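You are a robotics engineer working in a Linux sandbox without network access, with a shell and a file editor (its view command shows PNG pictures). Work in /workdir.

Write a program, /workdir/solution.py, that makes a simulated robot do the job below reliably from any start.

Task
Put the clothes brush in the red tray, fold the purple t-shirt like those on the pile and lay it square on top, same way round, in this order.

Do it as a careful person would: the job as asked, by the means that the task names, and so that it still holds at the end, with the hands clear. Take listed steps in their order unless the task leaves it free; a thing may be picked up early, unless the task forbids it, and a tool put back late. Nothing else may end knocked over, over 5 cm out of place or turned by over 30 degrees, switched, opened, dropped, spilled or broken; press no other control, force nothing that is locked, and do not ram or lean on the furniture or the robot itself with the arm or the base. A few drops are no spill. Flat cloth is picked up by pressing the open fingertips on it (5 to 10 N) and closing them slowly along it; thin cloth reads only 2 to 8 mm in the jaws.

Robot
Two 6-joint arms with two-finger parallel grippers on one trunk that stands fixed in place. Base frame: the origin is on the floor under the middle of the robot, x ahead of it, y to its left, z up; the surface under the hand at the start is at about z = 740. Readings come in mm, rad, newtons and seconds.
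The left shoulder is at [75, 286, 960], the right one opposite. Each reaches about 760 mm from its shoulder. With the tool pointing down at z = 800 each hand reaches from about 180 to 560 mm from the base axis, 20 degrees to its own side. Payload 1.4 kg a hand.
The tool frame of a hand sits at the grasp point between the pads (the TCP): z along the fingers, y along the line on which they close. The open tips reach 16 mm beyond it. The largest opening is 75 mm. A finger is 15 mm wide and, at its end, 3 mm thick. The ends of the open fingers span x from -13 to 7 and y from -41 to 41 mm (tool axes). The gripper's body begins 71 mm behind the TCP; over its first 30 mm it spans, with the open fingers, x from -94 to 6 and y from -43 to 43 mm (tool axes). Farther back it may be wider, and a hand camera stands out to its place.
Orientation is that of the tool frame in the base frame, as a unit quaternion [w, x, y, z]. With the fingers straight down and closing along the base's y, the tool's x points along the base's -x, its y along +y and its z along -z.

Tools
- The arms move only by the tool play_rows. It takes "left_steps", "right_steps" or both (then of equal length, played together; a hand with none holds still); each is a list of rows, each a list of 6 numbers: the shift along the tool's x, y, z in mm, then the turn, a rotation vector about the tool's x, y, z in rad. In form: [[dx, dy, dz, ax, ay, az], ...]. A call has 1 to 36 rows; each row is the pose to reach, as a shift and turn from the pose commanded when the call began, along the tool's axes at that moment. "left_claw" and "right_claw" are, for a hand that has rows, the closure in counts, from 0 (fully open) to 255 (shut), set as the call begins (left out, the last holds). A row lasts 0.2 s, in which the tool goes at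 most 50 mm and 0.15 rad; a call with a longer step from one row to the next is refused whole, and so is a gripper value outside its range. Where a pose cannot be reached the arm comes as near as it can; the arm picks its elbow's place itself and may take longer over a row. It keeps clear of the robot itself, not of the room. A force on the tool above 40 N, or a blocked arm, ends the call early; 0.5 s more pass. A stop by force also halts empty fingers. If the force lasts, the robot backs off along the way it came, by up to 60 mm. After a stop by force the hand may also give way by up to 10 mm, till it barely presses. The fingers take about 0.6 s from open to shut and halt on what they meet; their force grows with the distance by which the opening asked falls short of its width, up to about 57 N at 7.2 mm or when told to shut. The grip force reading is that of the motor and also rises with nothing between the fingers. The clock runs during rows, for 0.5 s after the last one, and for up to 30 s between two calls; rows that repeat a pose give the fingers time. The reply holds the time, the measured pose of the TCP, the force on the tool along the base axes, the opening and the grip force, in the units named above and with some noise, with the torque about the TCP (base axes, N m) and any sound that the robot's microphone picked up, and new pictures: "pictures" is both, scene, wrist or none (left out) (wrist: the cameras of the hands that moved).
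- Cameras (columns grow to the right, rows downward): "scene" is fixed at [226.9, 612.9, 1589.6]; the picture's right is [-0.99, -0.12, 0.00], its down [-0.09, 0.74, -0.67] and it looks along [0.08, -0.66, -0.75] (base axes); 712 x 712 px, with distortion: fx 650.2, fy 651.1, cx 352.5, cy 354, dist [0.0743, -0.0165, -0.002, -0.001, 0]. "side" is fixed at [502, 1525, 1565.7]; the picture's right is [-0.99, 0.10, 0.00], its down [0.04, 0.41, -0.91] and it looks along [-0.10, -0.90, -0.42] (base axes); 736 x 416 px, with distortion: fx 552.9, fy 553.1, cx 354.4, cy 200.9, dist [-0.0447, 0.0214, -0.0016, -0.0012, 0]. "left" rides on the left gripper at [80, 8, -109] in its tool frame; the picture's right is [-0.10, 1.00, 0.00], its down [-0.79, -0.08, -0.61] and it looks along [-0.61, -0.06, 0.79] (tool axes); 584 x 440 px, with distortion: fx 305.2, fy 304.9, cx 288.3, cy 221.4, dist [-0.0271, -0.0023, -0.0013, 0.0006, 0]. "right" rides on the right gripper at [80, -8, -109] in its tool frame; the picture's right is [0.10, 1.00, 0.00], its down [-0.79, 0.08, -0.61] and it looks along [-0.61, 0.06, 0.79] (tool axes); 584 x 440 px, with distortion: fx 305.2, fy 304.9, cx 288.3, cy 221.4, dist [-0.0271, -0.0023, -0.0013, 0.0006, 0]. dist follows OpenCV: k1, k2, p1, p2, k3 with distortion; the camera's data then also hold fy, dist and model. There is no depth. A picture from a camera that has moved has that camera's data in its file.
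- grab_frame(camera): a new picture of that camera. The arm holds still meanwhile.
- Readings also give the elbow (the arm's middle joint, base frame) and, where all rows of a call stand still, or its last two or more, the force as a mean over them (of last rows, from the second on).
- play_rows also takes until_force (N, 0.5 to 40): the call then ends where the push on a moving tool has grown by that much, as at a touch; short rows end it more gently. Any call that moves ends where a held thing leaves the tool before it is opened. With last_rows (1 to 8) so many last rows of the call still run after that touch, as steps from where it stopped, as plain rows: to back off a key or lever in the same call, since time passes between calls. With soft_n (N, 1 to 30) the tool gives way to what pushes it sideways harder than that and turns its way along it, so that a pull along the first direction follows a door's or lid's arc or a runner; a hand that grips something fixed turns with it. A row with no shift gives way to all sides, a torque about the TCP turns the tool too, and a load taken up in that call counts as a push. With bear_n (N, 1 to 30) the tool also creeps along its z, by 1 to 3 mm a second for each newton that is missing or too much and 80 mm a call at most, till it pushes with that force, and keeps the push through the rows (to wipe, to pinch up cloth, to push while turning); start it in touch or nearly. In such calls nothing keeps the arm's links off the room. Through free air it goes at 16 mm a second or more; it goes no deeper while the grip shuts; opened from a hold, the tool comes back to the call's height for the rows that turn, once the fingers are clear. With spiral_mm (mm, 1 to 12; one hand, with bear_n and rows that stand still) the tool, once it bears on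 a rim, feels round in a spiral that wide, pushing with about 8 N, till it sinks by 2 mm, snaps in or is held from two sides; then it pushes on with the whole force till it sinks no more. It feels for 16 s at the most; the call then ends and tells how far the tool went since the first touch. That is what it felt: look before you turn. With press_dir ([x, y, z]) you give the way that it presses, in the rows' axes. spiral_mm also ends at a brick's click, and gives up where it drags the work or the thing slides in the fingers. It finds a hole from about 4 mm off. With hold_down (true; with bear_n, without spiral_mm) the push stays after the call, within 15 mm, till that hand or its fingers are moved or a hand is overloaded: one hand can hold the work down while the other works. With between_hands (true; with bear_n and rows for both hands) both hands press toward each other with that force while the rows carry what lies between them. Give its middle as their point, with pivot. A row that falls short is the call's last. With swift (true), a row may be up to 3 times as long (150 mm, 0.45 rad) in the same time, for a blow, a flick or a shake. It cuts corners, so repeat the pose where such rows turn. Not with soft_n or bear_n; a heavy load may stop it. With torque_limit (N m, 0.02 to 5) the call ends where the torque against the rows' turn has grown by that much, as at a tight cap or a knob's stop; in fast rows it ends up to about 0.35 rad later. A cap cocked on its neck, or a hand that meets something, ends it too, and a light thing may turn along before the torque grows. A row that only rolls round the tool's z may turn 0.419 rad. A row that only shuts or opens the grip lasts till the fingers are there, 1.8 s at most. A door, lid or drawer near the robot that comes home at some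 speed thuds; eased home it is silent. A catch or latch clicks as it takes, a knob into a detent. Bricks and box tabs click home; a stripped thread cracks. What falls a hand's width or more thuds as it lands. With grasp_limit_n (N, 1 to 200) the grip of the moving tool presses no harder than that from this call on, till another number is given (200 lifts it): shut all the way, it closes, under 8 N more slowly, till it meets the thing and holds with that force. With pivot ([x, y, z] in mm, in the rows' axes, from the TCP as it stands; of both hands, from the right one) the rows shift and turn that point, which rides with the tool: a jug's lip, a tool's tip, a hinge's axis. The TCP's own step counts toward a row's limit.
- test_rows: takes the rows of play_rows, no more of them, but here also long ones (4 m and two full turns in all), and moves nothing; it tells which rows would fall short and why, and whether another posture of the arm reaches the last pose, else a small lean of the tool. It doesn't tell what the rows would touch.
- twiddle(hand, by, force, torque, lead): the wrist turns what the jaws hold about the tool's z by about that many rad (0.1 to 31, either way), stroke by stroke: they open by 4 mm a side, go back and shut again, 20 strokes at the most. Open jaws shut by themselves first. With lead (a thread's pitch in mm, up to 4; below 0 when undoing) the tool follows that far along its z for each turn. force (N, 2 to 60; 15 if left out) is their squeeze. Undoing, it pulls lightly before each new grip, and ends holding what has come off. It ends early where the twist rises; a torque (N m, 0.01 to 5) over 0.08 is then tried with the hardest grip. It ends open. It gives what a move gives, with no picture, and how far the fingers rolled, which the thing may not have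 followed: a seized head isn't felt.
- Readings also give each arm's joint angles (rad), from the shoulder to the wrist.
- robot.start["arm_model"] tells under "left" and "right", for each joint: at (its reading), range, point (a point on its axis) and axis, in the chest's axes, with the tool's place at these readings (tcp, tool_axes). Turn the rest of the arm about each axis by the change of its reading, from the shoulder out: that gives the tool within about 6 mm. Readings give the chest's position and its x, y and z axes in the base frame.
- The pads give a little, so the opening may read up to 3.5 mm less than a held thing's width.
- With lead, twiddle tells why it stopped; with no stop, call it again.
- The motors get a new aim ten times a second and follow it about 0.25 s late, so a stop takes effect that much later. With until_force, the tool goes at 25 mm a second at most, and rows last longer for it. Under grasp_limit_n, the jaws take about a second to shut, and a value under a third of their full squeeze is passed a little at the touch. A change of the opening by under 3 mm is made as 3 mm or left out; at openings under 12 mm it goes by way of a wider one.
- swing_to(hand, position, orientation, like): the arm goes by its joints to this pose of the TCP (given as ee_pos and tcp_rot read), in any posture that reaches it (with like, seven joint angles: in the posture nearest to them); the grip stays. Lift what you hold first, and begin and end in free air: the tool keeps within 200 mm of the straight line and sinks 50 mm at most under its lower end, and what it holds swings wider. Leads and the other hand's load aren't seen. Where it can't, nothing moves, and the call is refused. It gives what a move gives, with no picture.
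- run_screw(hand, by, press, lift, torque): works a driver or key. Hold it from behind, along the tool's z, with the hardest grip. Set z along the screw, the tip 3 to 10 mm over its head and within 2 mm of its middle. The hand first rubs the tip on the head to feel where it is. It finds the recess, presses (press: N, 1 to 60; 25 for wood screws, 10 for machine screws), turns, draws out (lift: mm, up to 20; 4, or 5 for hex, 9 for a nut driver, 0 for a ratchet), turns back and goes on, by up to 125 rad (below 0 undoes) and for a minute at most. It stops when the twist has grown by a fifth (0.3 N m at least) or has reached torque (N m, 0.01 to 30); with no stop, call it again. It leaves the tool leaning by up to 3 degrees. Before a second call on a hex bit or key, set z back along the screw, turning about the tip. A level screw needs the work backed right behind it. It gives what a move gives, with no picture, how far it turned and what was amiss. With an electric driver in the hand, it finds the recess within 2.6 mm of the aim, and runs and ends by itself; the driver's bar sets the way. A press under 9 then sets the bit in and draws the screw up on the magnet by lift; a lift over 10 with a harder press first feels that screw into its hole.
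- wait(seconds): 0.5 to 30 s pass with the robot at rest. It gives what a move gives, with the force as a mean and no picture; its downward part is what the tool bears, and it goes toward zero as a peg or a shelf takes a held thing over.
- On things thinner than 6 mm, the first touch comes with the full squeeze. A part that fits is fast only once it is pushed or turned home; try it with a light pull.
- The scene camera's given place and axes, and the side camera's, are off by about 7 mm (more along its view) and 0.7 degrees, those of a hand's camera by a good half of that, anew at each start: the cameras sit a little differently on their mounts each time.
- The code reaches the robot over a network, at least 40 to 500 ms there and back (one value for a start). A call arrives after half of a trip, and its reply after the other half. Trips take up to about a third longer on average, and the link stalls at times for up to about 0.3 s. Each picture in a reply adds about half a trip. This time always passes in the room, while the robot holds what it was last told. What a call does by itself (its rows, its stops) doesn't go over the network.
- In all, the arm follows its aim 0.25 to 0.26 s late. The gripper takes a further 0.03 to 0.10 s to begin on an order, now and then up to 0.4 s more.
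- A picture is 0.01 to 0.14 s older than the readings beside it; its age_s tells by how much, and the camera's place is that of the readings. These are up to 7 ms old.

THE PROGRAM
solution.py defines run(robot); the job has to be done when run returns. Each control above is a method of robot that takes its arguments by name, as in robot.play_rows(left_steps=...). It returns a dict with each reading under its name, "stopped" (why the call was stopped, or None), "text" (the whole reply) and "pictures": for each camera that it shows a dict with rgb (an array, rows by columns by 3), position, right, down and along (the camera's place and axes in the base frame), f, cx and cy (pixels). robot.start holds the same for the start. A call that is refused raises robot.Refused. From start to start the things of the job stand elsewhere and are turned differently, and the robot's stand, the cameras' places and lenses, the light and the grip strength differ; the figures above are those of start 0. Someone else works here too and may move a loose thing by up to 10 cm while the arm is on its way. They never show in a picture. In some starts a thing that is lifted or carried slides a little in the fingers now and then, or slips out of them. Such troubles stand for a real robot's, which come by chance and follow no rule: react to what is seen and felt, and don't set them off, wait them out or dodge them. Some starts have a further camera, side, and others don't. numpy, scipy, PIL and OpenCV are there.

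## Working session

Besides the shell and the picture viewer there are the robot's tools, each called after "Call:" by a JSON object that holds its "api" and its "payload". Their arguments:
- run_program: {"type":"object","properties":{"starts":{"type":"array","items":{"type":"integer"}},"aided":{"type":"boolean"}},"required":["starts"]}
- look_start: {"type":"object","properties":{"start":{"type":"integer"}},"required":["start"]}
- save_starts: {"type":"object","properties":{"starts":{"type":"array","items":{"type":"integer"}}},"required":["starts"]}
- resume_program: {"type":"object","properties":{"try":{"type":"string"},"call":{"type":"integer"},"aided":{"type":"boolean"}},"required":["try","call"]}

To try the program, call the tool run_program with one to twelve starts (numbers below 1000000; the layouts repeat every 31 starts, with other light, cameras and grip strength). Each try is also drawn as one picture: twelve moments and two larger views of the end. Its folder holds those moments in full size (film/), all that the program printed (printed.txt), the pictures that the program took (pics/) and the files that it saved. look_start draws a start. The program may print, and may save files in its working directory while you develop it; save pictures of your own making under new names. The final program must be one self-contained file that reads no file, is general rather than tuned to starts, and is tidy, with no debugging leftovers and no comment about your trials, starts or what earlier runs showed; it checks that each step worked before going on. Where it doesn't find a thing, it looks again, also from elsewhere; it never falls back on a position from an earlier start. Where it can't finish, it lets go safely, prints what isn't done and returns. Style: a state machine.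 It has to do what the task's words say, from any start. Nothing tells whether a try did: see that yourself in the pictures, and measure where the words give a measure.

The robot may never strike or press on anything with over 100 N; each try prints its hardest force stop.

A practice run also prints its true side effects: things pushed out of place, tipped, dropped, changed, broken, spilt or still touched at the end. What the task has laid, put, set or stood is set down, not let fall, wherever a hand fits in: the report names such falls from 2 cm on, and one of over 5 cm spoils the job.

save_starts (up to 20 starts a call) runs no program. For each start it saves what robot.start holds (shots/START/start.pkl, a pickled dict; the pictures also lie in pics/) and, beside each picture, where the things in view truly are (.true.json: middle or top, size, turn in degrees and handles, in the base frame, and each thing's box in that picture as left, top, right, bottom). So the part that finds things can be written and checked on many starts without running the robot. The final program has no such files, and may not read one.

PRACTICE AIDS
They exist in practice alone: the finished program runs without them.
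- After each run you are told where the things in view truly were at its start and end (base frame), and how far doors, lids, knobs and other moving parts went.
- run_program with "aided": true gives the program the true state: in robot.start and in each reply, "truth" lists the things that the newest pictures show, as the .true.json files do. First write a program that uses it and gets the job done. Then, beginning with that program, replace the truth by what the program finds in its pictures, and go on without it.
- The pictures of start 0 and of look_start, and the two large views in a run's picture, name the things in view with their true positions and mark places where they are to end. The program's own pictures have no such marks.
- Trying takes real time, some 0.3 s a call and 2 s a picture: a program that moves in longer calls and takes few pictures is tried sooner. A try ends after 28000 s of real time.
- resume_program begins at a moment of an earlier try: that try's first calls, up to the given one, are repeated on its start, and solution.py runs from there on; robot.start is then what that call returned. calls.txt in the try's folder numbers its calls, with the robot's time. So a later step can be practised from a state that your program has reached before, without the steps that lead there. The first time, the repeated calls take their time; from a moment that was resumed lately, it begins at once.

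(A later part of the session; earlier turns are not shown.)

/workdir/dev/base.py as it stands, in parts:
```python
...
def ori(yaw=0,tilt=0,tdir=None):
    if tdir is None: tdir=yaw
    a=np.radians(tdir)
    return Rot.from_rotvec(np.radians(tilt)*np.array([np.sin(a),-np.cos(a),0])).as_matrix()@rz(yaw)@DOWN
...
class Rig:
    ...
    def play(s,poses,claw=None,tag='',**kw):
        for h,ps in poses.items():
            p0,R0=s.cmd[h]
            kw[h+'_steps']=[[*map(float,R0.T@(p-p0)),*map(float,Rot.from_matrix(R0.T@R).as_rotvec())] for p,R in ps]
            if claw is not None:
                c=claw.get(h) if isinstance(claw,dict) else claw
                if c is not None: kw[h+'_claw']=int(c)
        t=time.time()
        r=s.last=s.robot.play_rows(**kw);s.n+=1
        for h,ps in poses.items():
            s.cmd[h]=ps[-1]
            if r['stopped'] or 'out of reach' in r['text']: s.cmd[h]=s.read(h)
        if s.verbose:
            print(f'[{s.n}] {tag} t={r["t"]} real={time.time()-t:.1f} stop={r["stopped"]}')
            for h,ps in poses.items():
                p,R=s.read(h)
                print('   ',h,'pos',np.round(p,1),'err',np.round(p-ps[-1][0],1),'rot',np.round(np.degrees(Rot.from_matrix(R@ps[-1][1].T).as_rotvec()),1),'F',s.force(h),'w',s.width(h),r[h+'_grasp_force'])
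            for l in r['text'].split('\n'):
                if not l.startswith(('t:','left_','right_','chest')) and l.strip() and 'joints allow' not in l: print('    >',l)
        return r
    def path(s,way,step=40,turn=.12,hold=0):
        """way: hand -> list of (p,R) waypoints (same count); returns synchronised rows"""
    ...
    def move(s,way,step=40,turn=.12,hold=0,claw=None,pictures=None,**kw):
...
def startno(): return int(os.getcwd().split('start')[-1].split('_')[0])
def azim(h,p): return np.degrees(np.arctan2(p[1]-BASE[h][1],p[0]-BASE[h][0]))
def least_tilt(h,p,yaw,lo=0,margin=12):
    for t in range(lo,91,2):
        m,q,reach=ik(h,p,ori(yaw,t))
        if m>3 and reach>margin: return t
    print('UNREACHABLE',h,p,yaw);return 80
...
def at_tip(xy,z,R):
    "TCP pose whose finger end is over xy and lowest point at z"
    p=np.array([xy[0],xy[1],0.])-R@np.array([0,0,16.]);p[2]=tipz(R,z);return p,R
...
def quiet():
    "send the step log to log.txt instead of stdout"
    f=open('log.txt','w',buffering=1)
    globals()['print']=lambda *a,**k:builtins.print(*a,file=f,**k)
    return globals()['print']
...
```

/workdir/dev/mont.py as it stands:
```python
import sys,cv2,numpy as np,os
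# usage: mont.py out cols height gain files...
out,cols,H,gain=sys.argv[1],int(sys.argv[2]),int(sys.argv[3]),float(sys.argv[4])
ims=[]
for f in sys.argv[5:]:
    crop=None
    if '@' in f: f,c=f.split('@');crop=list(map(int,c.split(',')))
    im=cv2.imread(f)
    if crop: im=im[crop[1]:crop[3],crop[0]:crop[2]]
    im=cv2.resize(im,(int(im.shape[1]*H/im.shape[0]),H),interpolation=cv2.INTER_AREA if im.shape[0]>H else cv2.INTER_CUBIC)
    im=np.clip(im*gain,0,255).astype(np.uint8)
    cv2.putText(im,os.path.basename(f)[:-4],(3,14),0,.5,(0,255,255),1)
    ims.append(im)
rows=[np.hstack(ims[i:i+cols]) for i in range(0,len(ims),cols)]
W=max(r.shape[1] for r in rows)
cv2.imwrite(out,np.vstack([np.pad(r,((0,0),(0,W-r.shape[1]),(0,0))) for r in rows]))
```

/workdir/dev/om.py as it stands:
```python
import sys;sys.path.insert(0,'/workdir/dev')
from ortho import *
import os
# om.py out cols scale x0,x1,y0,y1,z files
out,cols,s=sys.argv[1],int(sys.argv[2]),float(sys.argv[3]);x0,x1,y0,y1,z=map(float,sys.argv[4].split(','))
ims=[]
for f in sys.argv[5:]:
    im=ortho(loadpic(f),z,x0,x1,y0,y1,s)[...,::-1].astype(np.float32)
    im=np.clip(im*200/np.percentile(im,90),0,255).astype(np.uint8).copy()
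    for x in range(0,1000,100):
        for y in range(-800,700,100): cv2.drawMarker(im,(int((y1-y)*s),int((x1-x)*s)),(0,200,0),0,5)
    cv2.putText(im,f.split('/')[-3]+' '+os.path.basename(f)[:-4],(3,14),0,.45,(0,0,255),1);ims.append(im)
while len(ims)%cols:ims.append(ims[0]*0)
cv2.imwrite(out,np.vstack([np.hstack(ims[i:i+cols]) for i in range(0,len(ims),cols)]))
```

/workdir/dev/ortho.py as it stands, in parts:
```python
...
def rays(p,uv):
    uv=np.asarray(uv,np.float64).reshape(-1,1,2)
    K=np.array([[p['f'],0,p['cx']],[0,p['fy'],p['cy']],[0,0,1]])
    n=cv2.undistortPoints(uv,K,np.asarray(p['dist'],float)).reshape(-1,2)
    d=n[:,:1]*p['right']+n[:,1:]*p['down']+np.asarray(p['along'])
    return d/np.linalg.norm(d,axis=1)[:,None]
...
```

Call:
{"api": "run_program", "payload": {"starts": [0,31,62,93,124,155,186,217,248,279,310,341], "aided": true}}

```text
start 0: the program ran to its end; ended at 98 s after 42 calls; force stops 0; side effects: none; picture: runs/010_start0/film.png
truly, at the start (base frame, mm): clothes brush middle [711.0, -438.0, 757.0], turned -27.0 degrees; red tray top [315.0, 295.0, 744.0], turned -90.0 degrees; purple t-shirt middle [444.0, -40.0, 742.0], its own corners (two of the hem, then the upper outer ends) [[184.0, 142.0, 742.0], [184.0, -222.0, 743.0], [571.0, -315.0, 743.0], [571.0, 234.0, 743.0]], the middle of its top edge [668.0, -40.0, 742.0], 100% lying open; folded purple t-shirt middle [428.0, -477.0, 771.0], turned -96.0 degrees; folded purple t-shirt middle [425.0, -478.0, 750.0], turned -99.0 degrees; red tray middle [315.0, 295.0, 754.0], turned -90.0 degrees
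truly, at the end (base frame, mm): clothes brush middle [711.0, -438.0, 757.0], turned -27.0 degrees; red tray top [315.0, 295.0, 744.0], turned -90.0 degrees; purple t-shirt middle [433.0, -340.0, 770.0], its own corners (two of the hem, then the upper outer ends) [[369.0, -303.0, 746.0], [390.0, -589.0, 762.0], [447.0, -348.0, 741.0], [380.0, -211.0, 741.0]], the middle of its top edge [456.0, -325.0, 745.0], 39% lying open; folded purple t-shirt middle [428.0, -477.0, 771.0], turned -96.0 degrees; folded purple t-shirt middle [425.0, -478.0, 750.0], turned -99.0 degrees; red tray middle [315.0, 295.0, 754.0], turned -90.0 degrees

start 31: the program ran to its end; ended at 99 s after 42 calls; force stops 0; side effects: none; picture: runs/010_start31/film.png
truly, at the start (base frame, mm): clothes brush middle [711.0, -438.0, 757.0], turned -27.0 degrees; red tray top [315.0, 295.0, 744.0], turned -90.0 degrees; purple t-shirt middle [444.0, -40.0, 742.0], its own corners (two of the hem, then the upper outer ends) [[184.0, 142.0, 742.0], [184.0, -222.0, 743.0], [571.0, -315.0, 743.0], [571.0, 234.0, 743.0]], the middle of its top edge [668.0, -40.0, 742.0], 100% lying open; folded purple t-shirt middle [428.0, -477.0, 771.0], turned -96.0 degrees; folded purple t-shirt middle [425.0, -478.0, 750.0], turned -99.0 degrees; red tray middle [315.0, 295.0, 754.0], turned -90.0 degrees
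truly, at the end (base frame, mm): clothes brush middle [711.0, -438.0, 757.0], turned -27.0 degrees; red tray top [315.0, 295.0, 744.0], turned -90.0 degrees; purple t-shirt middle [416.0, -414.0, 774.0], its own corners (two of the hem, then the upper outer ends) [[421.0, -197.0, 748.0], [520.0, -369.0, 743.0], [424.0, -638.0, 741.0], [426.0, -226.0, 748.0]], the middle of its top edge [531.0, -450.0, 783.0], 42% lying open; folded purple t-shirt middle [428.0, -477.0, 771.0], turned -96.0 degrees; folded purple t-shirt middle [425.0, -478.0, 750.0], turned -99.0 degrees; red tray middle [315.0, 295.0, 754.0], turned -90.0 degrees

start 62: the program crashed; ended at 56 s after 22 calls; force stops 0; side effects: none; picture: runs/010_start62/film.png
truly, at the start (base frame, mm): clothes brush middle [711.0, -438.0, 757.0], turned -27.0 degrees; red tray top [315.0, 295.0, 744.0], turned -90.0 degrees; purple t-shirt middle [444.0, -40.0, 742.0], its own corners (two of the hem, then the upper outer ends) [[184.0, 142.0, 742.0], [184.0, -222.0, 743.0], [571.0, -315.0, 743.0], [571.0, 234.0, 743.0]], the middle of its top edge [668.0, -40.0, 742.0], 100% lying open; folded purple t-shirt middle [428.0, -477.0, 771.0], turned -96.0 degrees; folded purple t-shirt middle [425.0, -478.0, 750.0], turned -99.0 degrees; red tray middle [315.0, 295.0, 754.0], turned -90.0 degrees
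truly, at the end (base frame, mm): clothes brush middle [711.0, -438.0, 757.0], turned -27.0 degrees; red tray top [315.0, 295.0, 744.0], turned -90.0 degrees; purple t-shirt middle [543.0, 4.0, 755.0], its own corners (two of the hem, then the upper outer ends) [[344.0, 155.0, 742.0], [398.0, -171.0, 742.0], [675.0, 23.0, 751.0], [634.0, -56.0, 741.0]], the middle of its top edge [703.0, -45.0, 747.0], 45% lying open; folded purple t-shirt middle [428.0, -477.0, 771.0], turned -96.0 degrees; folded purple t-shirt middle [425.0, -478.0, 750.0], turned -99.0 degrees; red tray middle [315.0, 295.0, 754.0], turned -90.0 degrees
Traceback (most recent call last):
  File "solution.py", line 92, in run
    c=look(g,748,(x0+250,yc));log('widths',[np.diff(see.span(c,x0+u))[0] for u in (30,120,245,350,440)])
                                                    ~~~~~~~~^^^^^^^^
  File "/workdir/dev/see.py", line 22, in span
    y=c[abs(c[:,0]-x)<w,1];m=(y.min()+y.max())/2
                              ~~~~~^^
ValueError: zero-size array to reduction operation minimum which has no identity

start 93: the program crashed; ended at 46 s after 22 calls; force stops 0; side effects: none; picture: runs/010_start93/film.png
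truly, at the start (base frame, mm): clothes brush middle [711.0, -438.0, 757.0], turned -27.0 degrees; red tray top [315.0, 295.0, 744.0], turned -90.0 degrees; purple t-shirt middle [444.0, -40.0, 742.0], its own corners (two of the hem, then the upper outer ends) [[184.0, 142.0, 742.0], [184.0, -222.0, 743.0], [571.0, -315.0, 743.0], [571.0, 234.0, 743.0]], the middle of its top edge [668.0, -40.0, 742.0], 100% lying open; folded purple t-shirt middle [428.0, -477.0, 771.0], turned -96.0 degrees; folded purple t-shirt middle [425.0, -478.0, 750.0], turned -99.0 degrees; red tray middle [315.0, 295.0, 754.0], turned -90.0 degrees
truly, at the end (base frame, mm): clothes brush middle [711.0, -438.0, 757.0], turned -27.0 degrees; red tray top [315.0, 295.0, 744.0], turned -90.0 degrees; purple t-shirt middle [439.0, -20.0, 749.0], its own corners (two of the hem, then the upper outer ends) [[187.0, -6.0, 742.0], [187.0, -82.0, 742.0], [556.0, -14.0, 745.0], [568.0, -72.0, 741.0]], the middle of its top edge [657.0, -18.0, 742.0], 52% lying open; folded purple t-shirt middle [428.0, -477.0, 771.0], turned -96.0 degrees; folded purple t-shirt middle [425.0, -478.0, 750.0], turned -99.0 degrees; red tray middle [315.0, 295.0, 754.0], turned -90.0 degrees
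Traceback (most recent call last):
  File "solution.py", line 92, in run
    c=look(g,748,(x0+250,yc));log('widths',[np.diff(see.span(c,x0+u))[0] for u in (30,120,245,350,440)])
                                                    ~~~~~~~~^^^^^^^^
  File "/workdir/dev/see.py", line 22, in span
    y=c[abs(c[:,0]-x)<w,1];m=(y.min()+y.max())/2
                              ~~~~~^^
ValueError: zero-size array to reduction operation minimum which has no identity

start 124: the program ran to its end; ended at 96 s after 43 calls; force stops 1, the hardest at 40 N; side effects: none; picture: runs/010_start124/film.png
truly, at the start (base frame, mm): clothes brush middle [711.0, -438.0, 757.0], turned -27.0 degrees; red tray top [315.0, 295.0, 744.0], turned -90.0 degrees; purple t-shirt middle [444.0, -40.0, 742.0], its own corners (two of the hem, then the upper outer ends) [[184.0, 142.0, 742.0], [184.0, -222.0, 743.0], [571.0, -315.0, 743.0], [571.0, 234.0, 743.0]], the middle of its top edge [668.0, -40.0, 742.0], 100% lying open; red tray middle [315.0, 295.0, 754.0], turned -90.0 degrees; folded purple t-shirt middle [428.0, -477.0, 771.0], turned -96.0 degrees; folded purple t-shirt middle [425.0, -478.0, 750.0], turned -99.0 degrees
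truly, at the end (base frame, mm): clothes brush middle [711.0, -438.0, 757.0], turned -27.0 degrees; red tray top [315.0, 295.0, 744.0], turned -90.0 degrees; purple t-shirt middle [450.0, -428.0, 779.0], its own corners (two of the hem, then the upper outer ends) [[372.0, -269.0, 742.0], [329.0, -356.0, 745.0], [488.0, -371.0, 772.0], [580.0, -354.0, 741.0]], the middle of its top edge [607.0, -425.0, 752.0], 38% lying open; folded purple t-shirt middle [427.0, -488.0, 771.0], turned -96.0 degrees; folded purple t-shirt middle [424.0, -487.0, 750.0], turned -99.0 degrees; red tray middle [315.0, 295.0, 754.0], turned -90.0 degrees

start 155: the program ran to its end; ended at 89 s after 43 calls; force stops 1, the hardest at 40 N; side effects: none; picture: runs/010_start155/film.png
truly, at the start (base frame, mm): clothes brush middle [711.0, -438.0, 757.0], turned -27.0 degrees; red tray top [315.0, 295.0, 744.0], turned -90.0 degrees; purple t-shirt middle [444.0, -40.0, 742.0], its own corners (two of the hem, then the upper outer ends) [[184.0, 142.0, 742.0], [184.0, -222.0, 743.0], [571.0, -315.0, 743.0], [571.0, 234.0, 743.0]], the middle of its top edge [668.0, -40.0, 742.0], 100% lying open; folded purple t-shirt middle [428.0, -477.0, 771.0], turned -96.0 degrees; folded purple t-shirt middle [425.0, -478.0, 750.0], turned -99.0 degrees; red tray middle [315.0, 295.0, 754.0], turned -90.0 degrees
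truly, at the end (base frame, mm): clothes brush middle [711.0, -438.0, 757.0], turned -27.0 degrees; red tray top [315.0, 295.0, 744.0], turned -90.0 degrees; purple t-shirt middle [432.0, -452.0, 795.0], its own corners (two of the hem, then the upper outer ends) [[430.0, -351.0, 742.0], [500.0, -494.0, 789.0], [493.0, -451.0, 807.0], [537.0, -313.0, 741.0]], the middle of its top edge [473.0, -531.0, 798.0], 23% lying open; folded purple t-shirt middle [427.0, -500.0, 771.0], turned -95.0 degrees; folded purple t-shirt middle [424.0, -491.0, 750.0], turned -99.0 degrees; red tray middle [315.0, 295.0, 754.0], turned -90.0 degrees

start 186: the program ran to its end; ended at 88 s after 43 calls; force stops 0; side effects: none; picture: runs/010_start186/film.png
truly, at the start (base frame, mm): clothes brush middle [711.0, -438.0, 757.0], turned -27.0 degrees; red tray top [315.0, 295.0, 744.0], turned -90.0 degrees; purple t-shirt middle [444.0, -40.0, 742.0], its own corners (two of the hem, then the upper outer ends) [[184.0, 142.0, 742.0], [184.0, -222.0, 743.0], [571.0, -315.0, 743.0], [571.0, 234.0, 743.0]], the middle of its top edge [668.0, -40.0, 742.0], 100% lying open; folded purple t-shirt middle [428.0, -477.0, 771.0], turned -96.0 degrees; folded purple t-shirt middle [425.0, -478.0, 750.0], turned -99.0 degrees; red tray middle [315.0, 295.0, 754.0], turned -90.0 degrees
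truly, at the end (base frame, mm): clothes brush middle [711.0, -438.0, 757.0], turned -27.0 degrees; red tray top [315.0, 295.0, 744.0], turned -90.0 degrees; purple t-shirt middle [433.0, -498.0, 797.0], its own corners (two of the hem, then the upper outer ends) [[561.0, -405.0, 785.0], [483.0, -515.0, 783.0], [505.0, -538.0, 782.0], [502.0, -425.0, 795.0]], the middle of its top edge [540.0, -547.0, 782.0], 28% lying open; folded purple t-shirt middle [425.0, -494.0, 771.0], turned -97.0 degrees; folded purple t-shirt middle [424.0, -488.0, 750.0], turned -99.0 degrees; red tray middle [315.0, 295.0, 754.0], turned -90.0 degrees

start 217: the program ran to its end; ended at 88 s after 43 calls; force stops 1, the hardest at 40 N; side effects: none; picture: runs/010_start217/film.png
truly, at the start (base frame, mm): clothes brush middle [711.0, -438.0, 757.0], turned -27.0 degrees; red tray top [315.0, 295.0, 744.0], turned -90.0 degrees; purple t-shirt middle [444.0, -40.0, 742.0], its own corners (two of the hem, then the upper outer ends) [[184.0, 142.0, 742.0], [184.0, -222.0, 743.0], [571.0, -315.0, 743.0], [571.0, 234.0, 743.0]], the middle of its top edge [668.0, -40.0, 742.0], 100% lying open; folded purple t-shirt middle [428.0, -477.0, 771.0], turned -96.0 degrees; folded purple t-shirt middle [425.0, -478.0, 750.0], turned -99.0 degrees; red tray middle [315.0, 295.0, 754.0], turned -90.0 degrees
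truly, at the end (base frame, mm): clothes brush middle [711.0, -438.0, 757.0], turned -27.0 degrees; red tray top [315.0, 295.0, 744.0], turned -90.0 degrees; purple t-shirt middle [427.0, -473.0, 792.0], its own corners (two of the hem, then the upper outer ends) [[537.0, -347.0, 742.0], [439.0, -516.0, 783.0], [489.0, -518.0, 790.0], [485.0, -397.0, 785.0]], the middle of its top edge [532.0, -488.0, 788.0], 30% lying open; folded purple t-shirt middle [427.0, -499.0, 771.0], turned -94.0 degrees; folded purple t-shirt middle [425.0, -495.0, 750.0], turned -98.0 degrees; red tray middle [315.0, 295.0, 754.0], turned -90.0 degrees

start 248: the program ran to its end; ended at 95 s after 44 calls; force stops 0; side effects: none; picture: runs/010_start248/film.png
truly, at the start (base frame, mm): clothes brush middle [711.0, -438.0, 757.0], turned -27.0 degrees; red tray top [315.0, 295.0, 744.0], turned -90.0 degrees; purple t-shirt middle [444.0, -40.0, 742.0], its own corners (two of the hem, then the upper outer ends) [[184.0, 142.0, 742.0], [184.0, -222.0, 743.0], [571.0, -315.0, 743.0], [571.0, 234.0, 743.0]], the middle of its top edge [668.0, -40.0, 742.0], 100% lying open; folded purple t-shirt middle [428.0, -477.0, 771.0], turned -96.0 degrees; folded purple t-shirt middle [425.0, -478.0, 750.0], turned -99.0 degrees; red tray middle [315.0, 295.0, 754.0], turned -90.0 degrees
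truly, at the end (base frame, mm): clothes brush middle [711.0, -438.0, 757.0], turned -27.0 degrees; red tray top [315.0, 295.0, 744.0], turned -90.0 degrees; purple t-shirt middle [420.0, -473.0, 792.0], its own corners (two of the hem, then the upper outer ends) [[545.0, -385.0, 755.0], [477.0, -555.0, 783.0], [374.0, -594.0, 783.0], [404.0, -364.0, 779.0]], the middle of its top edge [554.0, -479.0, 798.0], 32% lying open; folded purple t-shirt middle [425.0, -481.0, 750.0], turned -99.0 degrees; red tray middle [315.0, 295.0, 754.0], turned -90.0 degrees

start 279: the program ran to its end; ended at 95 s after 44 calls; force stops 0; side effects: none; picture: runs/010_start279/film.png
truly, at the start (base frame, mm): clothes brush middle [711.0, -438.0, 757.0], turned -27.0 degrees; red tray top [315.0, 295.0, 744.0], turned -90.0 degrees; purple t-shirt middle [444.0, -40.0, 742.0], its own corners (two of the hem, then the upper outer ends) [[184.0, 142.0, 742.0], [184.0, -222.0, 743.0], [571.0, -315.0, 743.0], [571.0, 234.0, 743.0]], the middle of its top edge [668.0, -40.0, 742.0], 100% lying open; folded purple t-shirt middle [428.0, -477.0, 771.0], turned -96.0 degrees; folded purple t-shirt middle [425.0, -478.0, 750.0], turned -99.0 degrees; red tray middle [315.0, 295.0, 754.0], turned -90.0 degrees
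truly, at the end (base frame, mm): clothes brush middle [711.0, -438.0, 757.0], turned -27.0 degrees; red tray top [315.0, 295.0, 744.0], turned -90.0 degrees; purple t-shirt middle [425.0, -418.0, 780.0], its own corners (two of the hem, then the upper outer ends) [[402.0, -183.0, 742.0], [538.0, -332.0, 755.0], [378.0, -606.0, 749.0], [378.0, -329.0, 745.0]], the middle of its top edge [554.0, -446.0, 781.0], 38% lying open; folded purple t-shirt middle [427.0, -490.0, 771.0], turned -96.0 degrees; folded purple t-shirt middle [425.0, -486.0, 750.0], turned -99.0 degrees; red tray middle [315.0, 295.0, 754.0], turned -90.0 degrees

start 310: the program ran to its end; ended at 97 s after 44 calls; force stops 0; side effects: none; picture: runs/010_start310/film.png
truly, at the start (base frame, mm): clothes brush middle [711.0, -438.0, 757.0], turned -27.0 degrees; red tray top [315.0, 295.0, 744.0], turned -90.0 degrees; purple t-shirt middle [444.0, -40.0, 742.0], its own corners (two of the hem, then the upper outer ends) [[184.0, 142.0, 742.0], [184.0, -222.0, 743.0], [571.0, -315.0, 743.0], [571.0, 234.0, 743.0]], the middle of its top edge [668.0, -40.0, 742.0], 100% lying open; folded purple t-shirt middle [428.0, -477.0, 771.0], turned -96.0 degrees; folded purple t-shirt middle [425.0, -478.0, 750.0], turned -99.0 degrees; red tray middle [315.0, 295.0, 754.0], turned -90.0 degrees
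truly, at the end (base frame, mm): clothes brush middle [711.0, -438.0, 757.0], turned -27.0 degrees; red tray top [315.0, 295.0, 744.0], turned -90.0 degrees; purple t-shirt middle [413.0, -470.0, 787.0], its own corners (two of the hem, then the upper outer ends) [[508.0, -351.0, 750.0], [501.0, -621.0, 786.0], [370.0, -580.0, 794.0], [399.0, -395.0, 779.0]], the middle of its top edge [558.0, -438.0, 792.0], 34% lying open; folded purple t-shirt middle [427.0, -502.0, 771.0], turned -94.0 degrees; red tray middle [315.0, 295.0, 754.0], turned -90.0 degrees

start 341: the program crashed; ended at 50 s after 22 calls; force stops 0; side effects: none; picture: runs/010_start341/film.png
truly, at the start (base frame, mm): clothes brush middle [711.0, -438.0, 757.0], turned -27.0 degrees; red tray top [315.0, 295.0, 744.0], turned -90.0 degrees; purple t-shirt middle [444.0, -40.0, 742.0], its own corners (two of the hem, then the upper outer ends) [[184.0, 142.0, 742.0], [184.0, -222.0, 743.0], [571.0, -315.0, 743.0], [571.0, 234.0, 743.0]], the middle of its top edge [668.0, -40.0, 742.0], 100% lying open; folded purple t-shirt middle [428.0, -477.0, 771.0], turned -96.0 degrees; folded purple t-shirt middle [425.0, -478.0, 750.0], turned -99.0 degrees; red tray middle [315.0, 295.0, 754.0], turned -90.0 degrees
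truly, at the end (base frame, mm): clothes brush middle [711.0, -438.0, 757.0], turned -27.0 degrees; red tray top [315.0, 295.0, 744.0], turned -90.0 degrees; purple t-shirt middle [542.0, 4.0, 755.0], its own corners (two of the hem, then the upper outer ends) [[347.0, 158.0, 742.0], [390.0, -171.0, 742.0], [686.0, 25.0, 746.0], [643.0, -51.0, 741.0]], the middle of its top edge [702.0, -43.0, 742.0], 45% lying open; folded purple t-shirt middle [428.0, -477.0, 771.0], turned -96.0 degrees; folded purple t-shirt middle [425.0, -478.0, 750.0], turned -99.0 degrees; red tray middle [315.0, 295.0, 754.0], turned -90.0 degrees
Traceback (most recent call last):
  File "solution.py", line 92, in run
    c=look(g,748,(x0+250,yc));log('widths',[np.diff(see.span(c,x0+u))[0] for u in (30,120,245,350,440)])
                                                    ~~~~~~~~^^^^^^^^
  File "/workdir/dev/see.py", line 22, in span
    y=c[abs(c[:,0]-x)<w,1];m=(y.min()+y.max())/2
                              ~~~~~^^
ValueError: zero-size array to reduction operation minimum which has no identity
```

```bash
cd /workdir; for d in $(ls -d runs/010_* | sort -t t -k3 -n); do echo $d; grep -E "^(off|widths|packet|UNRE|    >)" $d/log.txt | sed 's/np.float64//g' | cut -c1-170; grep -A2 pinch $d/log.txt | grep -o " w [0-9.]*" | tr -d '\n'; echo; done; ls runs/010_start0/pics/*png runs/010_start248/pics/*png| xargs -n1 basename | tr '\n' ' '
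```

```text
runs/010_start0
off [-10.    4.5]
widths [(188.0), (187.0), (181.0), (187.0), (199.0)]
    > right hand out of reach, approached as far as the arm can: row 7 (row 7: the arm would meet the other arm; short by 16.0 mm and 0.035 rad)
packet 366.0 565.0 -119.5 112.5
 w 3.4 w 3.1 w 2.6 w 2.2 w 4.3 w 4.3 w 3.4
runs/010_start31
off [-5.  8.]
    > left hand out of reach, approached as far as the arm can: row 6 (row 6: the arm would meet the robot's body; short by 26.0 mm and 0.087 rad)
    > left hand out of reach, approached as far as the arm can: row 1 (row 1: the arm would meet the robot's body; short by 46.0 mm and 0.07 rad)
    > left hand out of reach, approached as far as the arm can: row 1 (row 1: the arm would meet the robot's body; short by 12.0 mm and 0.017 rad)
    > left hand out of reach, approached as far as the arm can: row 1 (row 1: the arm would meet the robot's body; short by 33.0 mm and 0.052 rad)
    > left hand out of reach, approached as far as the arm can: row 1 (row 1: the arm would meet the robot's body; short by 19.0 mm and 0.052 rad)
widths [(256.0), (267.0), (270.0), (354.0), (273.5)]
packet 266.0 502.0 -210.5 116.0
    > right hand out of reach, approached as far as the arm can: row 2 (row 2: joint 4 at its end (1 is at the shoulder); short by 13.0 mm and 0.0 rad)
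 w 3.4 w 3.1 w 0.0 w 0.0 w 3.6 w 3.4 w 4.5
runs/010_start62
off [ 1. 13.]
 w 3.3 w 0.0 w 2.8 w 0.0
runs/010_start93
off [-62.   -3.5]
    > right hand out of reach, approached as far as the arm can: row 7 (row 7: the arm would meet the other arm; short by 8.0 mm and 0.017 rad)
    > left hand out of reach, approached as far as the arm can: row 2 (row 2: the arm would meet the other arm; short by 7.0 mm and 0.0 rad)
    > left hand out of reach, approached as far as the arm can: row 9 (row 9: the arm would meet the robot's body; short by 13.0 mm and 0.035 rad)
 w 3.4 w 1.5 w 2.7 w 4.8
runs/010_start124
off [ 0. 11.]
widths [(191.0), (193.0), (187.0), (180.0), (197.0)]
    > stops so far: 1, the hardest at 40 N
    > stopped in row 2 (left hand): the force on the tool passed its limit at 40 N (the readings are from after the stop); the commanded pose is now the measured one
    > stops so far: 1, the hardest at 40 N
    > stops so far: 1, the hardest at 40 N
    > stops so far: 1, the hardest at 40 N
    > stops so far: 1, the hardest at 40 N
    > stops so far: 1, the hardest at 40 N
packet 190.0 664.0 -106.0 81.0
    > stops so far: 1, the hardest at 40 N
    > stops so far: 1, the hardest at 40 N
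    > stops so far: 1, the hardest at 40 N
    > stops so far: 1, the hardest at 40 N
    > stops so far: 1, the hardest at 40 N
    > stops so far: 1, the hardest at 40 N
    > stops so far: 1, the hardest at 40 N
    > stops so far: 1, the hardest at 40 N
 w 3.4 w 3.0 w 3.0 w 3.4 w 52.1 w 41.0 w 4.9
runs/010_start155
off [  0.  -10.5]
    > left hand out of reach, approached as far as the arm can: row 7 (row 7: the arm would meet the other arm; short by 4.0 mm and 0.0 rad)
widths [(192.0), (177.0), (174.0), (170.0), (177.0)]
    > stops so far: 1, the hardest at 40 N
    > stopped in row 4 (left hand): the force on the tool passed its limit at 40 N (the readings are from after the stop); the commanded pose is now the measured one
    > stops so far: 1, the hardest at 40 N
    > stops so far: 1, the hardest at 40 N
    > stops so far: 1, the hardest at 40 N
    > stops so far: 1, the hardest at 40 N
    > stops so far: 1, the hardest at 40 N
packet 349.0 530.0 -160.5 0.5
    > stops so far: 1, the hardest at 40 N
    > stops so far: 1, the hardest at 40 N
    > stops so far: 1, the hardest at 40 N
    > stops so far: 1, the hardest at 40 N
    > stops so far: 1, the hardest at 40 N
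    > stops so far: 1, the hardest at 40 N
    > stops so far: 1, the hardest at 40 N
    > stops so far: 1, the hardest at 40 N
 w 3.3 w 3.0 w 2.6 w 3.0 w 44.9 w 24.8 w 6.9
runs/010_start186
off [-22.    2.5]
widths [(198.5), (179.0), (189.0), (184.0), (192.0)]
packet 278.0 503.0 -114.5 150.5
 w 3.4 w 2.2 w 2.5 w 3.1 w 3.4 w 3.4 w 4.3
runs/010_start217
off [  1. -20.]
    > right hand out of reach, approached as far as the arm can: row 7 (row 7: the arm would meet the other arm; short by 9.0 mm and 0.017 rad)
    > left hand out of reach, approached as far as the arm can: row 2 (row 2: the arm would meet the other arm; short by 6.0 mm and 0.0 rad)
    > left hand out of reach, approached as far as the arm can: row 6 (row 6: the arm would meet the robot's body; short by 16.0 mm and 0.035 rad)
widths [(118.5), (194.0), (176.0), (175.0), (173.0)]
    > stops so far: 1, the hardest at 40 N
    > stopped in row 4 (right hand): the force on the tool passed its limit at 40 N (the readings are from after the stop); the commanded pose is now the measured one
    > stops so far: 1, the hardest at 40 N
    > stops so far: 1, the hardest at 40 N
    > stops so far: 1, the hardest at 40 N
    > stops so far: 1, the hardest at 40 N
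    > stops so far: 1, the hardest at 40 N
    > stops so far: 1, the hardest at 40 N
packet 276.0 499.0 -142.5 111.0
    > stops so far: 1, the hardest at 40 N
    > stops so far: 1, the hardest at 40 N
    > stops so far: 1, the hardest at 40 N
    > stops so far: 1, the hardest at 40 N
    > stops so far: 1, the hardest at 40 N
    > stops so far: 1, the hardest at 40 N
    > stops so far: 1, the hardest at 40 N
    > stops so far: 1, the hardest at 40 N
 w 3.1 w 2.0 w 2.7 w 4.3 w 3.5 w 2.7 w 4.7
runs/010_start248
off [19. 17.]
widths [(204.0), (195.0), (187.0), (184.0), (197.0)]
    > right hand out of reach, approached as far as the arm can: row 12 (row 12: the arm would meet the other arm; short by 20.0 mm and 0.052 rad)
packet 284.0 533.0 -152.0 115.0
 w 3.2 w 3.1 w 2.9 w 2.9 w 3.4 w 3.4 w 3.2
runs/010_start279
off [  1.  -12.5]
    > left hand out of reach, approached as far as the arm can: row 7 (row 7: the arm would meet the other arm; short by 8.0 mm and 0.017 rad)
widths [(193.0), (189.0), (185.0), (175.0), (187.0)]
    > right hand out of reach, approached as far as the arm can: row 11 (row 11: the arm would meet the other arm; short by 20.0 mm and 0.052 rad)
packet 287.0 519.0 -144.5 112.5
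 w 3.3 w 3.0 w 3.3 w 3.3 w 4.8 w 3.7 w 3.7
runs/010_start310
off [-6.  12.5]
    > left hand out of reach, approached as far as the arm can: row 7 (row 7: the arm would meet the other arm; short by 9.0 mm and 0.0 rad)
widths [(216.0), (208.0), (198.0), (188.0), (200.0)]
    > right hand out of reach, approached as far as the arm can: row 12 (row 12: the arm would meet the other arm; short by 13.0 mm and 0.035 rad)
packet 282.0 528.0 -162.5 114.5
 w 3.4 w 2.0 w 2.7 w 4.1 w 4.4 w 3.7 w 3.7
runs/010_start341
off [-5.  -7.5]
    > right hand out of reach, approached as far as the arm can: row 7 (row 7: the arm would meet the other arm; short by 8.0 mm and 0.017 rad)
    > left hand out of reach, approached as far as the arm can: row 2 (row 2: the arm would meet the other arm; short by 4.0 mm and 0.0 rad)
    > left hand out of reach, approached as far as the arm can: row 6 (row 6: the arm would meet the robot's body; short by 6.0 mm and 0.017 rad)
 w 3.4 w 0.0 w 2.8 w 0.0
000_left.png 000_right.png 000_scene.png 000_side.png 001_scene.png 002_side.png 008_scene.png 013_scene.png 014_side.png 020_scene.png 025_scene.png 026_side.png 031_left.png 031_right.png 032_left.png 032_right.png 032_scene.png 033_side.png 038_scene.png 039_side.png 044_right.png 049_right.png 049_scene.png 050_side.png 000_left.png 000_right.png 000_scene.png 000_side.png 001_scene.png 002_side.png 008_scene.png 013_scene.png 014_side.png 020_scene.png 025_scene.png 026_side.png 031_left.png 031_right.png 032_scene.png 033_side.png 034_scene.png 035_side.png 040_scene.png 041_side.png 046_right.png 051_right.png 051_scene.png 052_side.png 
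```

```bash
cd /workdir; L="0 124 155 186 248 279 310 93"; python dev/om.py view/a.png 8 0.5 150,750,-190,170,744 $(for s in $L; do ls runs/010_start$s/pics/*_scene.png | sed -n 6p; done) $(for s in 0 124 155 186 248 279 310 217; do ls runs/010_start$s/pics/*_scene.png | tail -2 | head -1; done); python dev/mont.py view/b.png 4 270 1.3 runs/010_start0/pics/031_{left,right}.png runs/010_start0/pics/032_{left,right}.png runs/010_start186/pics/03[12]_{left,right}.png runs/010_start248/pics/031_{left,right}.png runs/010_start248/pics/033_side.png runs/010_start248/pics/035_side.png runs/010_start248/pics/046_right.png runs/010_start248/pics/051_right.png runs/010_start186/pics/0{45,50,51}_right.png 2>&1 | tail -1; ls runs/010_start186/pics/*_right.png
```

```text
AttributeError: 'NoneType' object has no attribute 'shape'
runs/010_start186/pics/000_right.png
runs/010_start186/pics/031_right.png
runs/010_start186/pics/032_right.png
runs/010_start186/pics/033_right.png
runs/010_start186/pics/045_right.png
runs/010_start186/pics/050_right.png
```

View /workdir/view/a.png

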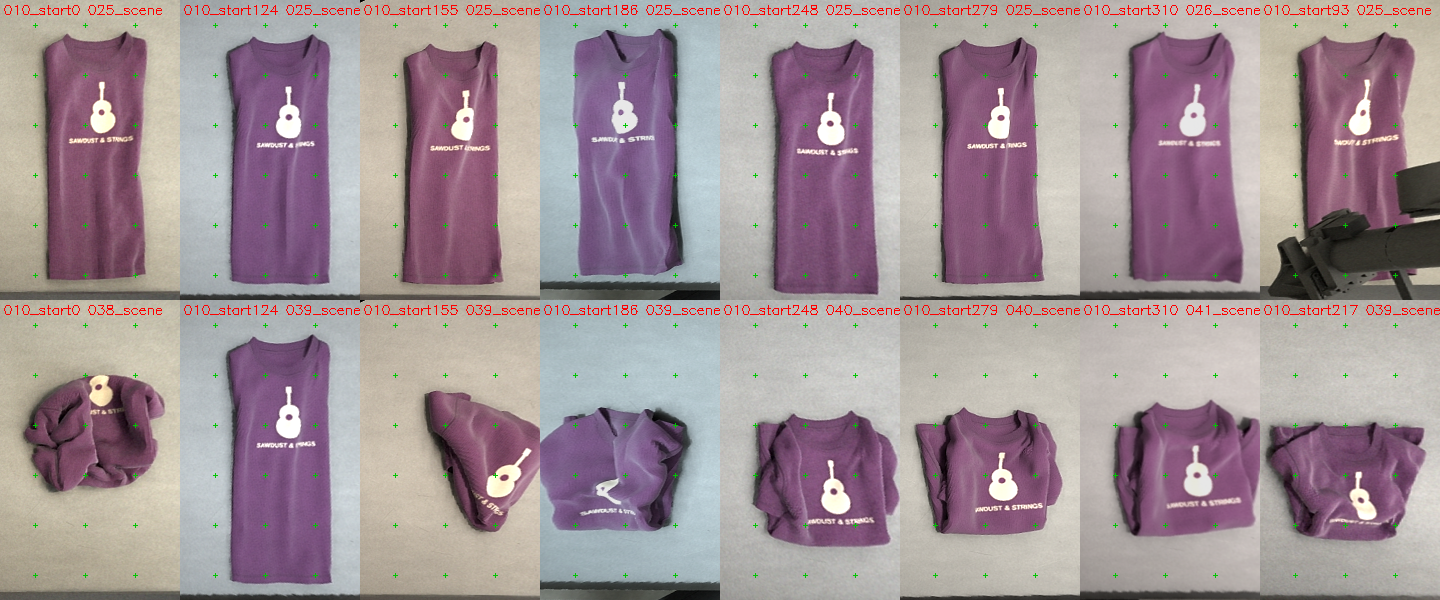

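```bash
cd /workdir; python dev/mont.py view/b.png 4 270 1.3 runs/010_start0/pics/031_{left,right}.png runs/010_start0/pics/032_{left,right}.png runs/010_start186/pics/03[123]_left.png runs/010_start186/pics/033_right.png runs/010_start248/pics/031_{left,right}.png runs/010_start248/pics/033_side.png@180,0,540,270 runs/010_start248/pics/035_side.png@180,50,540,320 runs/010_start186/pics/034_side.png@180,50,540,320 runs/010_start0/pics/033_side.png@180,50,540,320 runs/010_start248/pics/046_right.png runs/010_start248/pics/051_right.png; sed -n '/\[2[0-9]\]/,/\[28\]/p' runs/010_start0/log.txt | cut -c1-150 | head -40
```

```text
[20] pre t=56.2 real=3.8 stop=None
    left pos [398.6 281.2 931.3] err [-1.4  1.2  1.3] rot [ 0.1 -0.1  0.7] F [-4.2  0.5 -1.6] w 46.1 0.0
    right pos [ 398.9 -281.9  931.3] err [-1.1 -1.9  1.3] rot [ 0.  -0.3 -0.3] F [-4.  -0.3 -1.6] w 45.1 0.1
[21] hover t=58.4 real=4.4 stop=None
    left pos [435.8  76.2 775.6] err [ 1.8 -1.3  4.6] rot [-0.1 -0.6 -0.2] F [ 0.4 -0.1  2. ] w 66.0 0.1
    right pos [436.4 -94.5 775.1] err [2.4 0.  4.1] rot [ 0.  -0.6  0.1] F [ 0.  -0.7  0.5] w 66.2 0.0
[22] press t=59.8 real=19.0 stop=None
    left pos [434.7  75.6 757.2] err [ 0.7 -1.9 15.2] rot [-0.5 -0.3 -0.1] F [1.4 0.2 6.3] w 66.0 0.1
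    right pos [435.7 -93.6 759.9] err [ 1.7  0.9 17.9] rot [ 0.  -0.6  0.2] F [-2.8 -3.9  6.5] w 66.0 0.0
[23] pinch t=63.3 real=69.1 stop=None
    left pos [436.9  61.1 758.2] err [  2.9 -16.4  16.2] rot [-3.6 -0.9 -0.1] F [-1.2 -1.5  4.1] w 4.3 35.6
    right pos [439.  -78.8 759.5] err [ 5.  15.7 17.5] rot [ 3.6 -0.9  0.2] F [-2.5  0.5  5. ] w 4.3 35.3
[24] up t=66.7 real=62.8 stop=None
    left pos [ 533.1   58.6 1033.3] err [-2.5 -2.5 -5. ] rot [-1.   1.  -0.3] F [-0.9  0.  -1.2] w 4.3 35.8
    right pos [ 535.9  -73.7 1029.8] err [-1.8  5.1 -8.5] rot [1.1 1.5 0.8] F [ 0.7  0.6 -1.5] w 4.3 34.6
[25] down t=69.7 real=34.6 stop=None
    left pos [441.6  56.4 922.2] err [144.7  -4.7 152.2] rot [ -1.  -23.8  -0.1] F [ 1.7 -1.8  1.7] w 4.3 35.4
    right pos [454.1 -73.2 933.3] err [155.1   5.6 163.3] rot [  0.8 -25.8   0.2] F [0.9 1.  0. ] w 4.3 35.3
    > right hand out of reach, approached as far as the arm can: row 7 (row 7: the arm would meet the other arm; short by 16.0 mm and 0.035 rad)
[26] open t=71.0 real=22.8 stop=None
    left pos [438.3  59.4 919.8] err [-3.3  3.  -2.4] rot [0.6 0.8 0.1] F [ 0.5 -0.6  0.1] w 45.8 0.0
    right pos [451.3 -77.2 931.6] err [-2.8 -4.  -1.7] rot [-0.6  0.6 -0.1] F [-1.3  0.2  0.1] w 45.4 0.0
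[27] away t=73.9 real=14.9 stop=None
    left pos [297.4 403.9 956.8] err [-2.6  3.9  6.8] rot [ 1.3 -0.1  0.6] F [-1.1 -0.9 -0.9] w 45.8 0.0
    right pos [ 298.5 -405.   954.8] err [-1.5 -5.   4.8] rot [-1.3 -0.3 -0.5] F [0.9 0.3 0.4] w 45.4 0.0
[28]  t=76.5 real=6.8 stop=None
[29]  t=79.8 real=4.5 stop=None
    right pos [ 345.5 -286.9  933. ] err [-4.5 -6.9  3. ] rot [-0.9 -0.2 -0.6] F [-1.2  0.3 -0.1] w 45.4 0.0
[30] hover t=82.0 real=8.3 stop=None
    right pos [ 464.7 -122.1  775.7] err [-0.8 -7.6  4.7] rot [-0.3 -0.6 -0.5] F [ 3.9  1.9 -1.2] w 66.2 0.0
[31] press t=83.4 real=21.5 stop=None
    right pos [ 464.7 -122.   759.4] err [-0.8 -7.5 17.4] rot [-0.3 -0.3 -0.5] F [-4.8 -1.9  6.3] w 66.2 0.1
[32] pinch t=86.7 real=50.2 stop=None
    right pos [ 466.3 -115.8  759.3] err [ 0.8 -1.3 17.3] rot [ 1.  -0.3 -0.3] F [-1.6  0.   4.3] w 3.4 36.0
[33] slide t=92.4 real=88.4 stop=None
    right pos [ 412.1 -586.8  813.7] err [-4.6 -2.4  7.7] rot [-0.3  0.6 -0.3] F [-5.6  5.2 -0.3] w 3.4 36.3
[34]  t=93.8 real=18.5 stop=None
    right pos [ 412.6 -589.6  812.7] err [-4.1 -5.2  6.7] rot [-0.7  0.2 -0.3] F [-0.8  0.5 -0.4] w 57.4 0.0
[35]  t=94.9 real=12.4 stop=None
    right pos [ 410.8 -586.9  876.2] err [-5.9 -2.5  0.2] rot [ 0.1  1.  -0.3] F [-0.8  0.5 -2. ] w 57.4 0.0
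```

View /workdir/view/b.png

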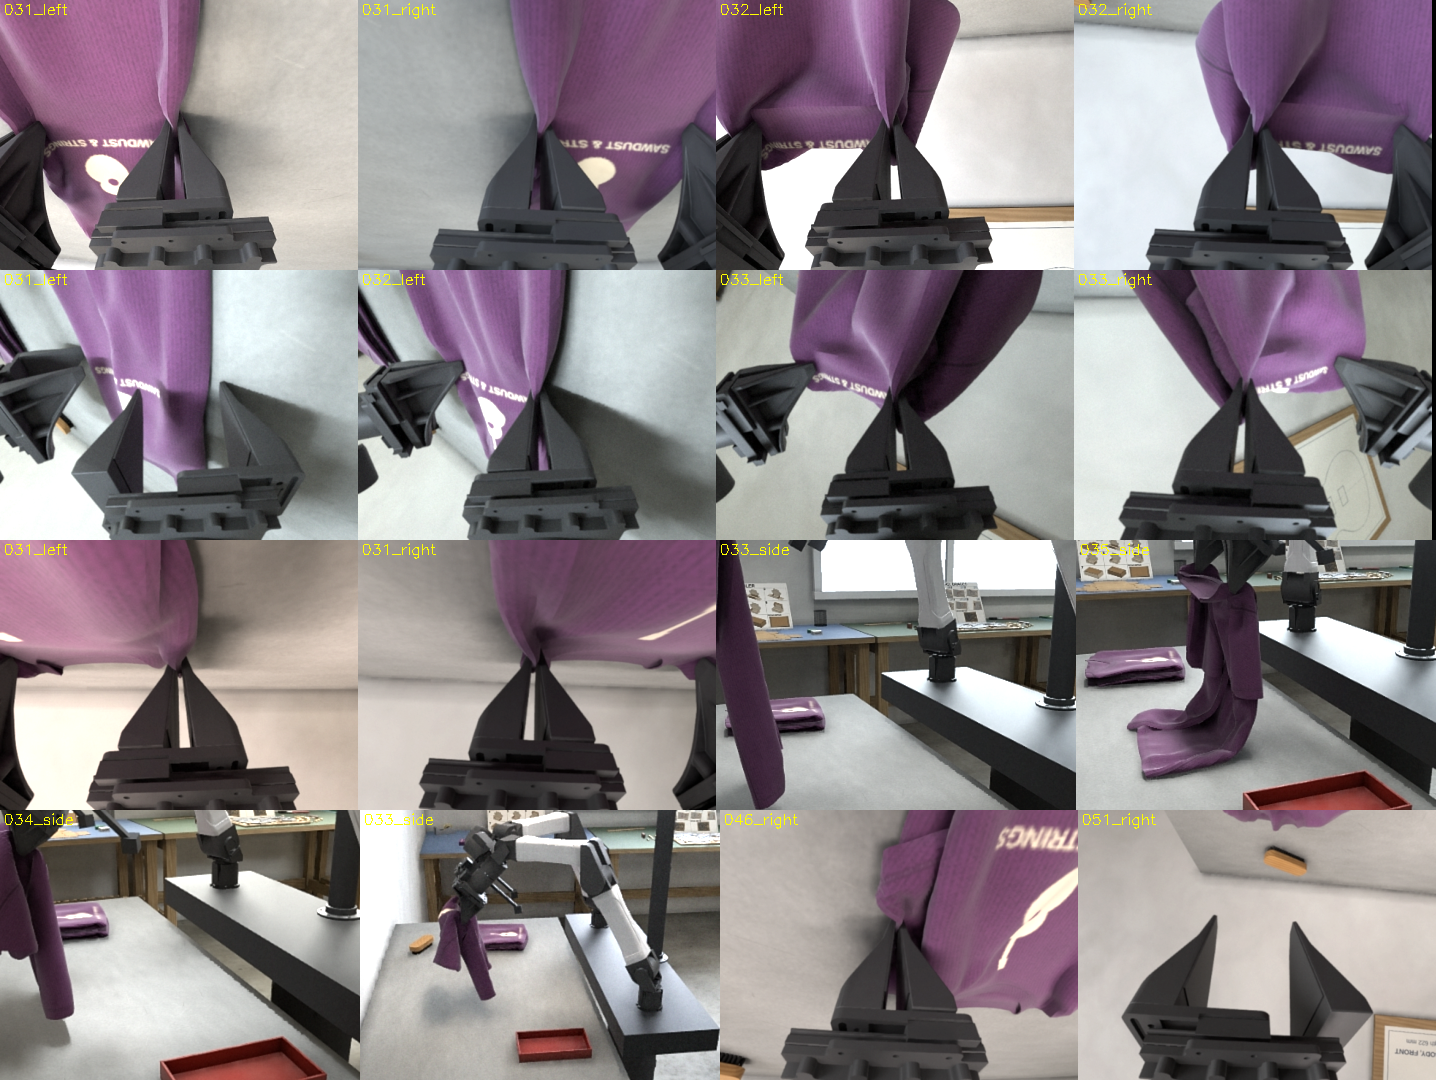

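```bash
cd /workdir; cp solution.py dev/exp010.py; sed -i "s/and 'joints allow' not in l/and 'joints allow' not in l and 'stops so far' not in l/" dev/base.py
cat >> dev/base.py <<'EOF'
def test(g,way):
    kw={}
    for h,ps in way.items():
        p0,R0=g.cmd[h]
        kw[h+'_steps']=[[*map(float,R0.T@(np.array(p)-p0)),*map(float,Rot.from_matrix(R0.T@R).as_rotvec())] for p,R in ps]
    return g.robot.test_rows(**kw)
EOF
cat > solution.py <<'EOF'
import sys,os,re
sys.path.insert(0,'/workdir/dev')
from base import *
rx=lambda a:Rot.from_euler('x',a,degrees=True).as_matrix()
def run(robot):
    log=quiet();g=Rig(robot);g.verbose=False;V=startno()//31
    s=[1,-1][V%2];xh=[204,224][V//2%2];y0=[20,70,120][V//4]*s
    far,near=('left','right') if s>0 else ('right','left')
    g.move({far:([430,s*300,930],ori(0,20)),near:([280,-s*150,900],ori(0,0))},step=49,turn=.149)
    first=True
    for yaw in (-20,0,15,30):
      for tilt in (0,-10,-20):
        for roll in (0,20,40):
            pf=np.array([642,y0]);pn=np.array([xh,y0]);Rn=ori(s*yaw,tilt)
            def Rf(xy,z,lo=0):
                a=azim(far,xy);return ori(a,least_tilt(far,np.r_[xy,z+14],a,lo,18))
            w={far:[],near:[]}
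            for v,z,k in [(0,70,0),(0,0,0),(-5,25,.3),(-40,65,.6),(-80,100,1),(-130,150,1),(-180,200,1),(-130,145,1),(-75,90,1),(-5,22,.3),(25,6,0),(25,60,0)]:
                f=pf+[0,s*v];n=pn+[0,s*v]
                w[far].append(at_tip(f,742+z,Rf(f,742+z,36)));w[near].append(at_tip(n,742+z,rx(s*roll*k)@Rn))
            r=test(g,w)
            if first: log({k:v for k,v in r.items()});first=False
            log(yaw,tilt,roll,'|',r['text'].replace('\n',' / ')[:400])
EOF
```

```text
(no output)
```

Call:
{"api": "run_program", "payload": {"starts": [124,155]}}

```text
start 124: the program ran to its end; ended at 11 s after 37 calls; force stops 0; side effects: none; picture: runs/011_start124/film.png
truly, at the start (base frame, mm): clothes brush middle [711.0, -438.0, 757.0], turned -27.0 degrees; red tray top [315.0, 295.0, 744.0], turned -90.0 degrees; purple t-shirt middle [444.0, -40.0, 742.0], its own corners (two of the hem, then the upper outer ends) [[184.0, 142.0, 742.0], [184.0, -222.0, 743.0], [571.0, -315.0, 743.0], [571.0, 234.0, 743.0]], the middle of its top edge [668.0, -40.0, 742.0], 100% lying open; red tray middle [315.0, 295.0, 754.0], turned -90.0 degrees; folded purple t-shirt middle [428.0, -477.0, 771.0], turned -96.0 degrees; folded purple t-shirt middle [425.0, -478.0, 750.0], turned -99.0 degrees
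truly, at the end (base frame, mm): clothes brush middle [711.0, -438.0, 757.0], turned -27.0 degrees; red tray top [315.0, 295.0, 744.0], turned -90.0 degrees; purple t-shirt middle [444.0, -40.0, 742.0], its own corners (two of the hem, then the upper outer ends) [[184.0, 142.0, 742.0], [184.0, -222.0, 743.0], [571.0, -315.0, 743.0], [571.0, 234.0, 743.0]], the middle of its top edge [668.0, -40.0, 742.0], 100% lying open; red tray middle [315.0, 295.0, 754.0], turned -90.0 degrees; folded purple t-shirt middle [428.0, -477.0, 771.0], turned -96.0 degrees; folded purple t-shirt middle [425.0, -478.0, 750.0], turned -99.0 degrees

start 155: the program ran to its end; ended at 4 s after 37 calls; force stops 0; side effects: none; picture: runs/011_start155/film.png
truly, at the start (base frame, mm): clothes brush middle [711.0, -438.0, 757.0], turned -27.0 degrees; red tray top [315.0, 295.0, 744.0], turned -90.0 degrees; purple t-shirt middle [444.0, -40.0, 742.0], its own corners (two of the hem, then the upper outer ends) [[184.0, 142.0, 742.0], [184.0, -222.0, 743.0], [571.0, -315.0, 743.0], [571.0, 234.0, 743.0]], the middle of its top edge [668.0, -40.0, 742.0], 100% lying open; folded purple t-shirt middle [428.0, -477.0, 771.0], turned -96.0 degrees; folded purple t-shirt middle [425.0, -478.0, 750.0], turned -99.0 degrees; red tray middle [315.0, 295.0, 754.0], turned -90.0 degrees
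truly, at the end (base frame, mm): clothes brush middle [711.0, -438.0, 757.0], turned -27.0 degrees; red tray top [315.0, 295.0, 744.0], turned -90.0 degrees; purple t-shirt middle [444.0, -40.0, 742.0], its own corners (two of the hem, then the upper outer ends) [[184.0, 142.0, 742.0], [184.0, -222.0, 743.0], [571.0, -315.0, 743.0], [571.0, 234.0, 743.0]], the middle of its top edge [668.0, -40.0, 742.0], 100% lying open; red tray middle [315.0, 295.0, 754.0], turned -90.0 degrees; folded purple t-shirt middle [428.0, -477.0, 771.0], turned -96.0 degrees; folded purple t-shirt middle [425.0, -478.0, 750.0], turned -99.0 degrees
```

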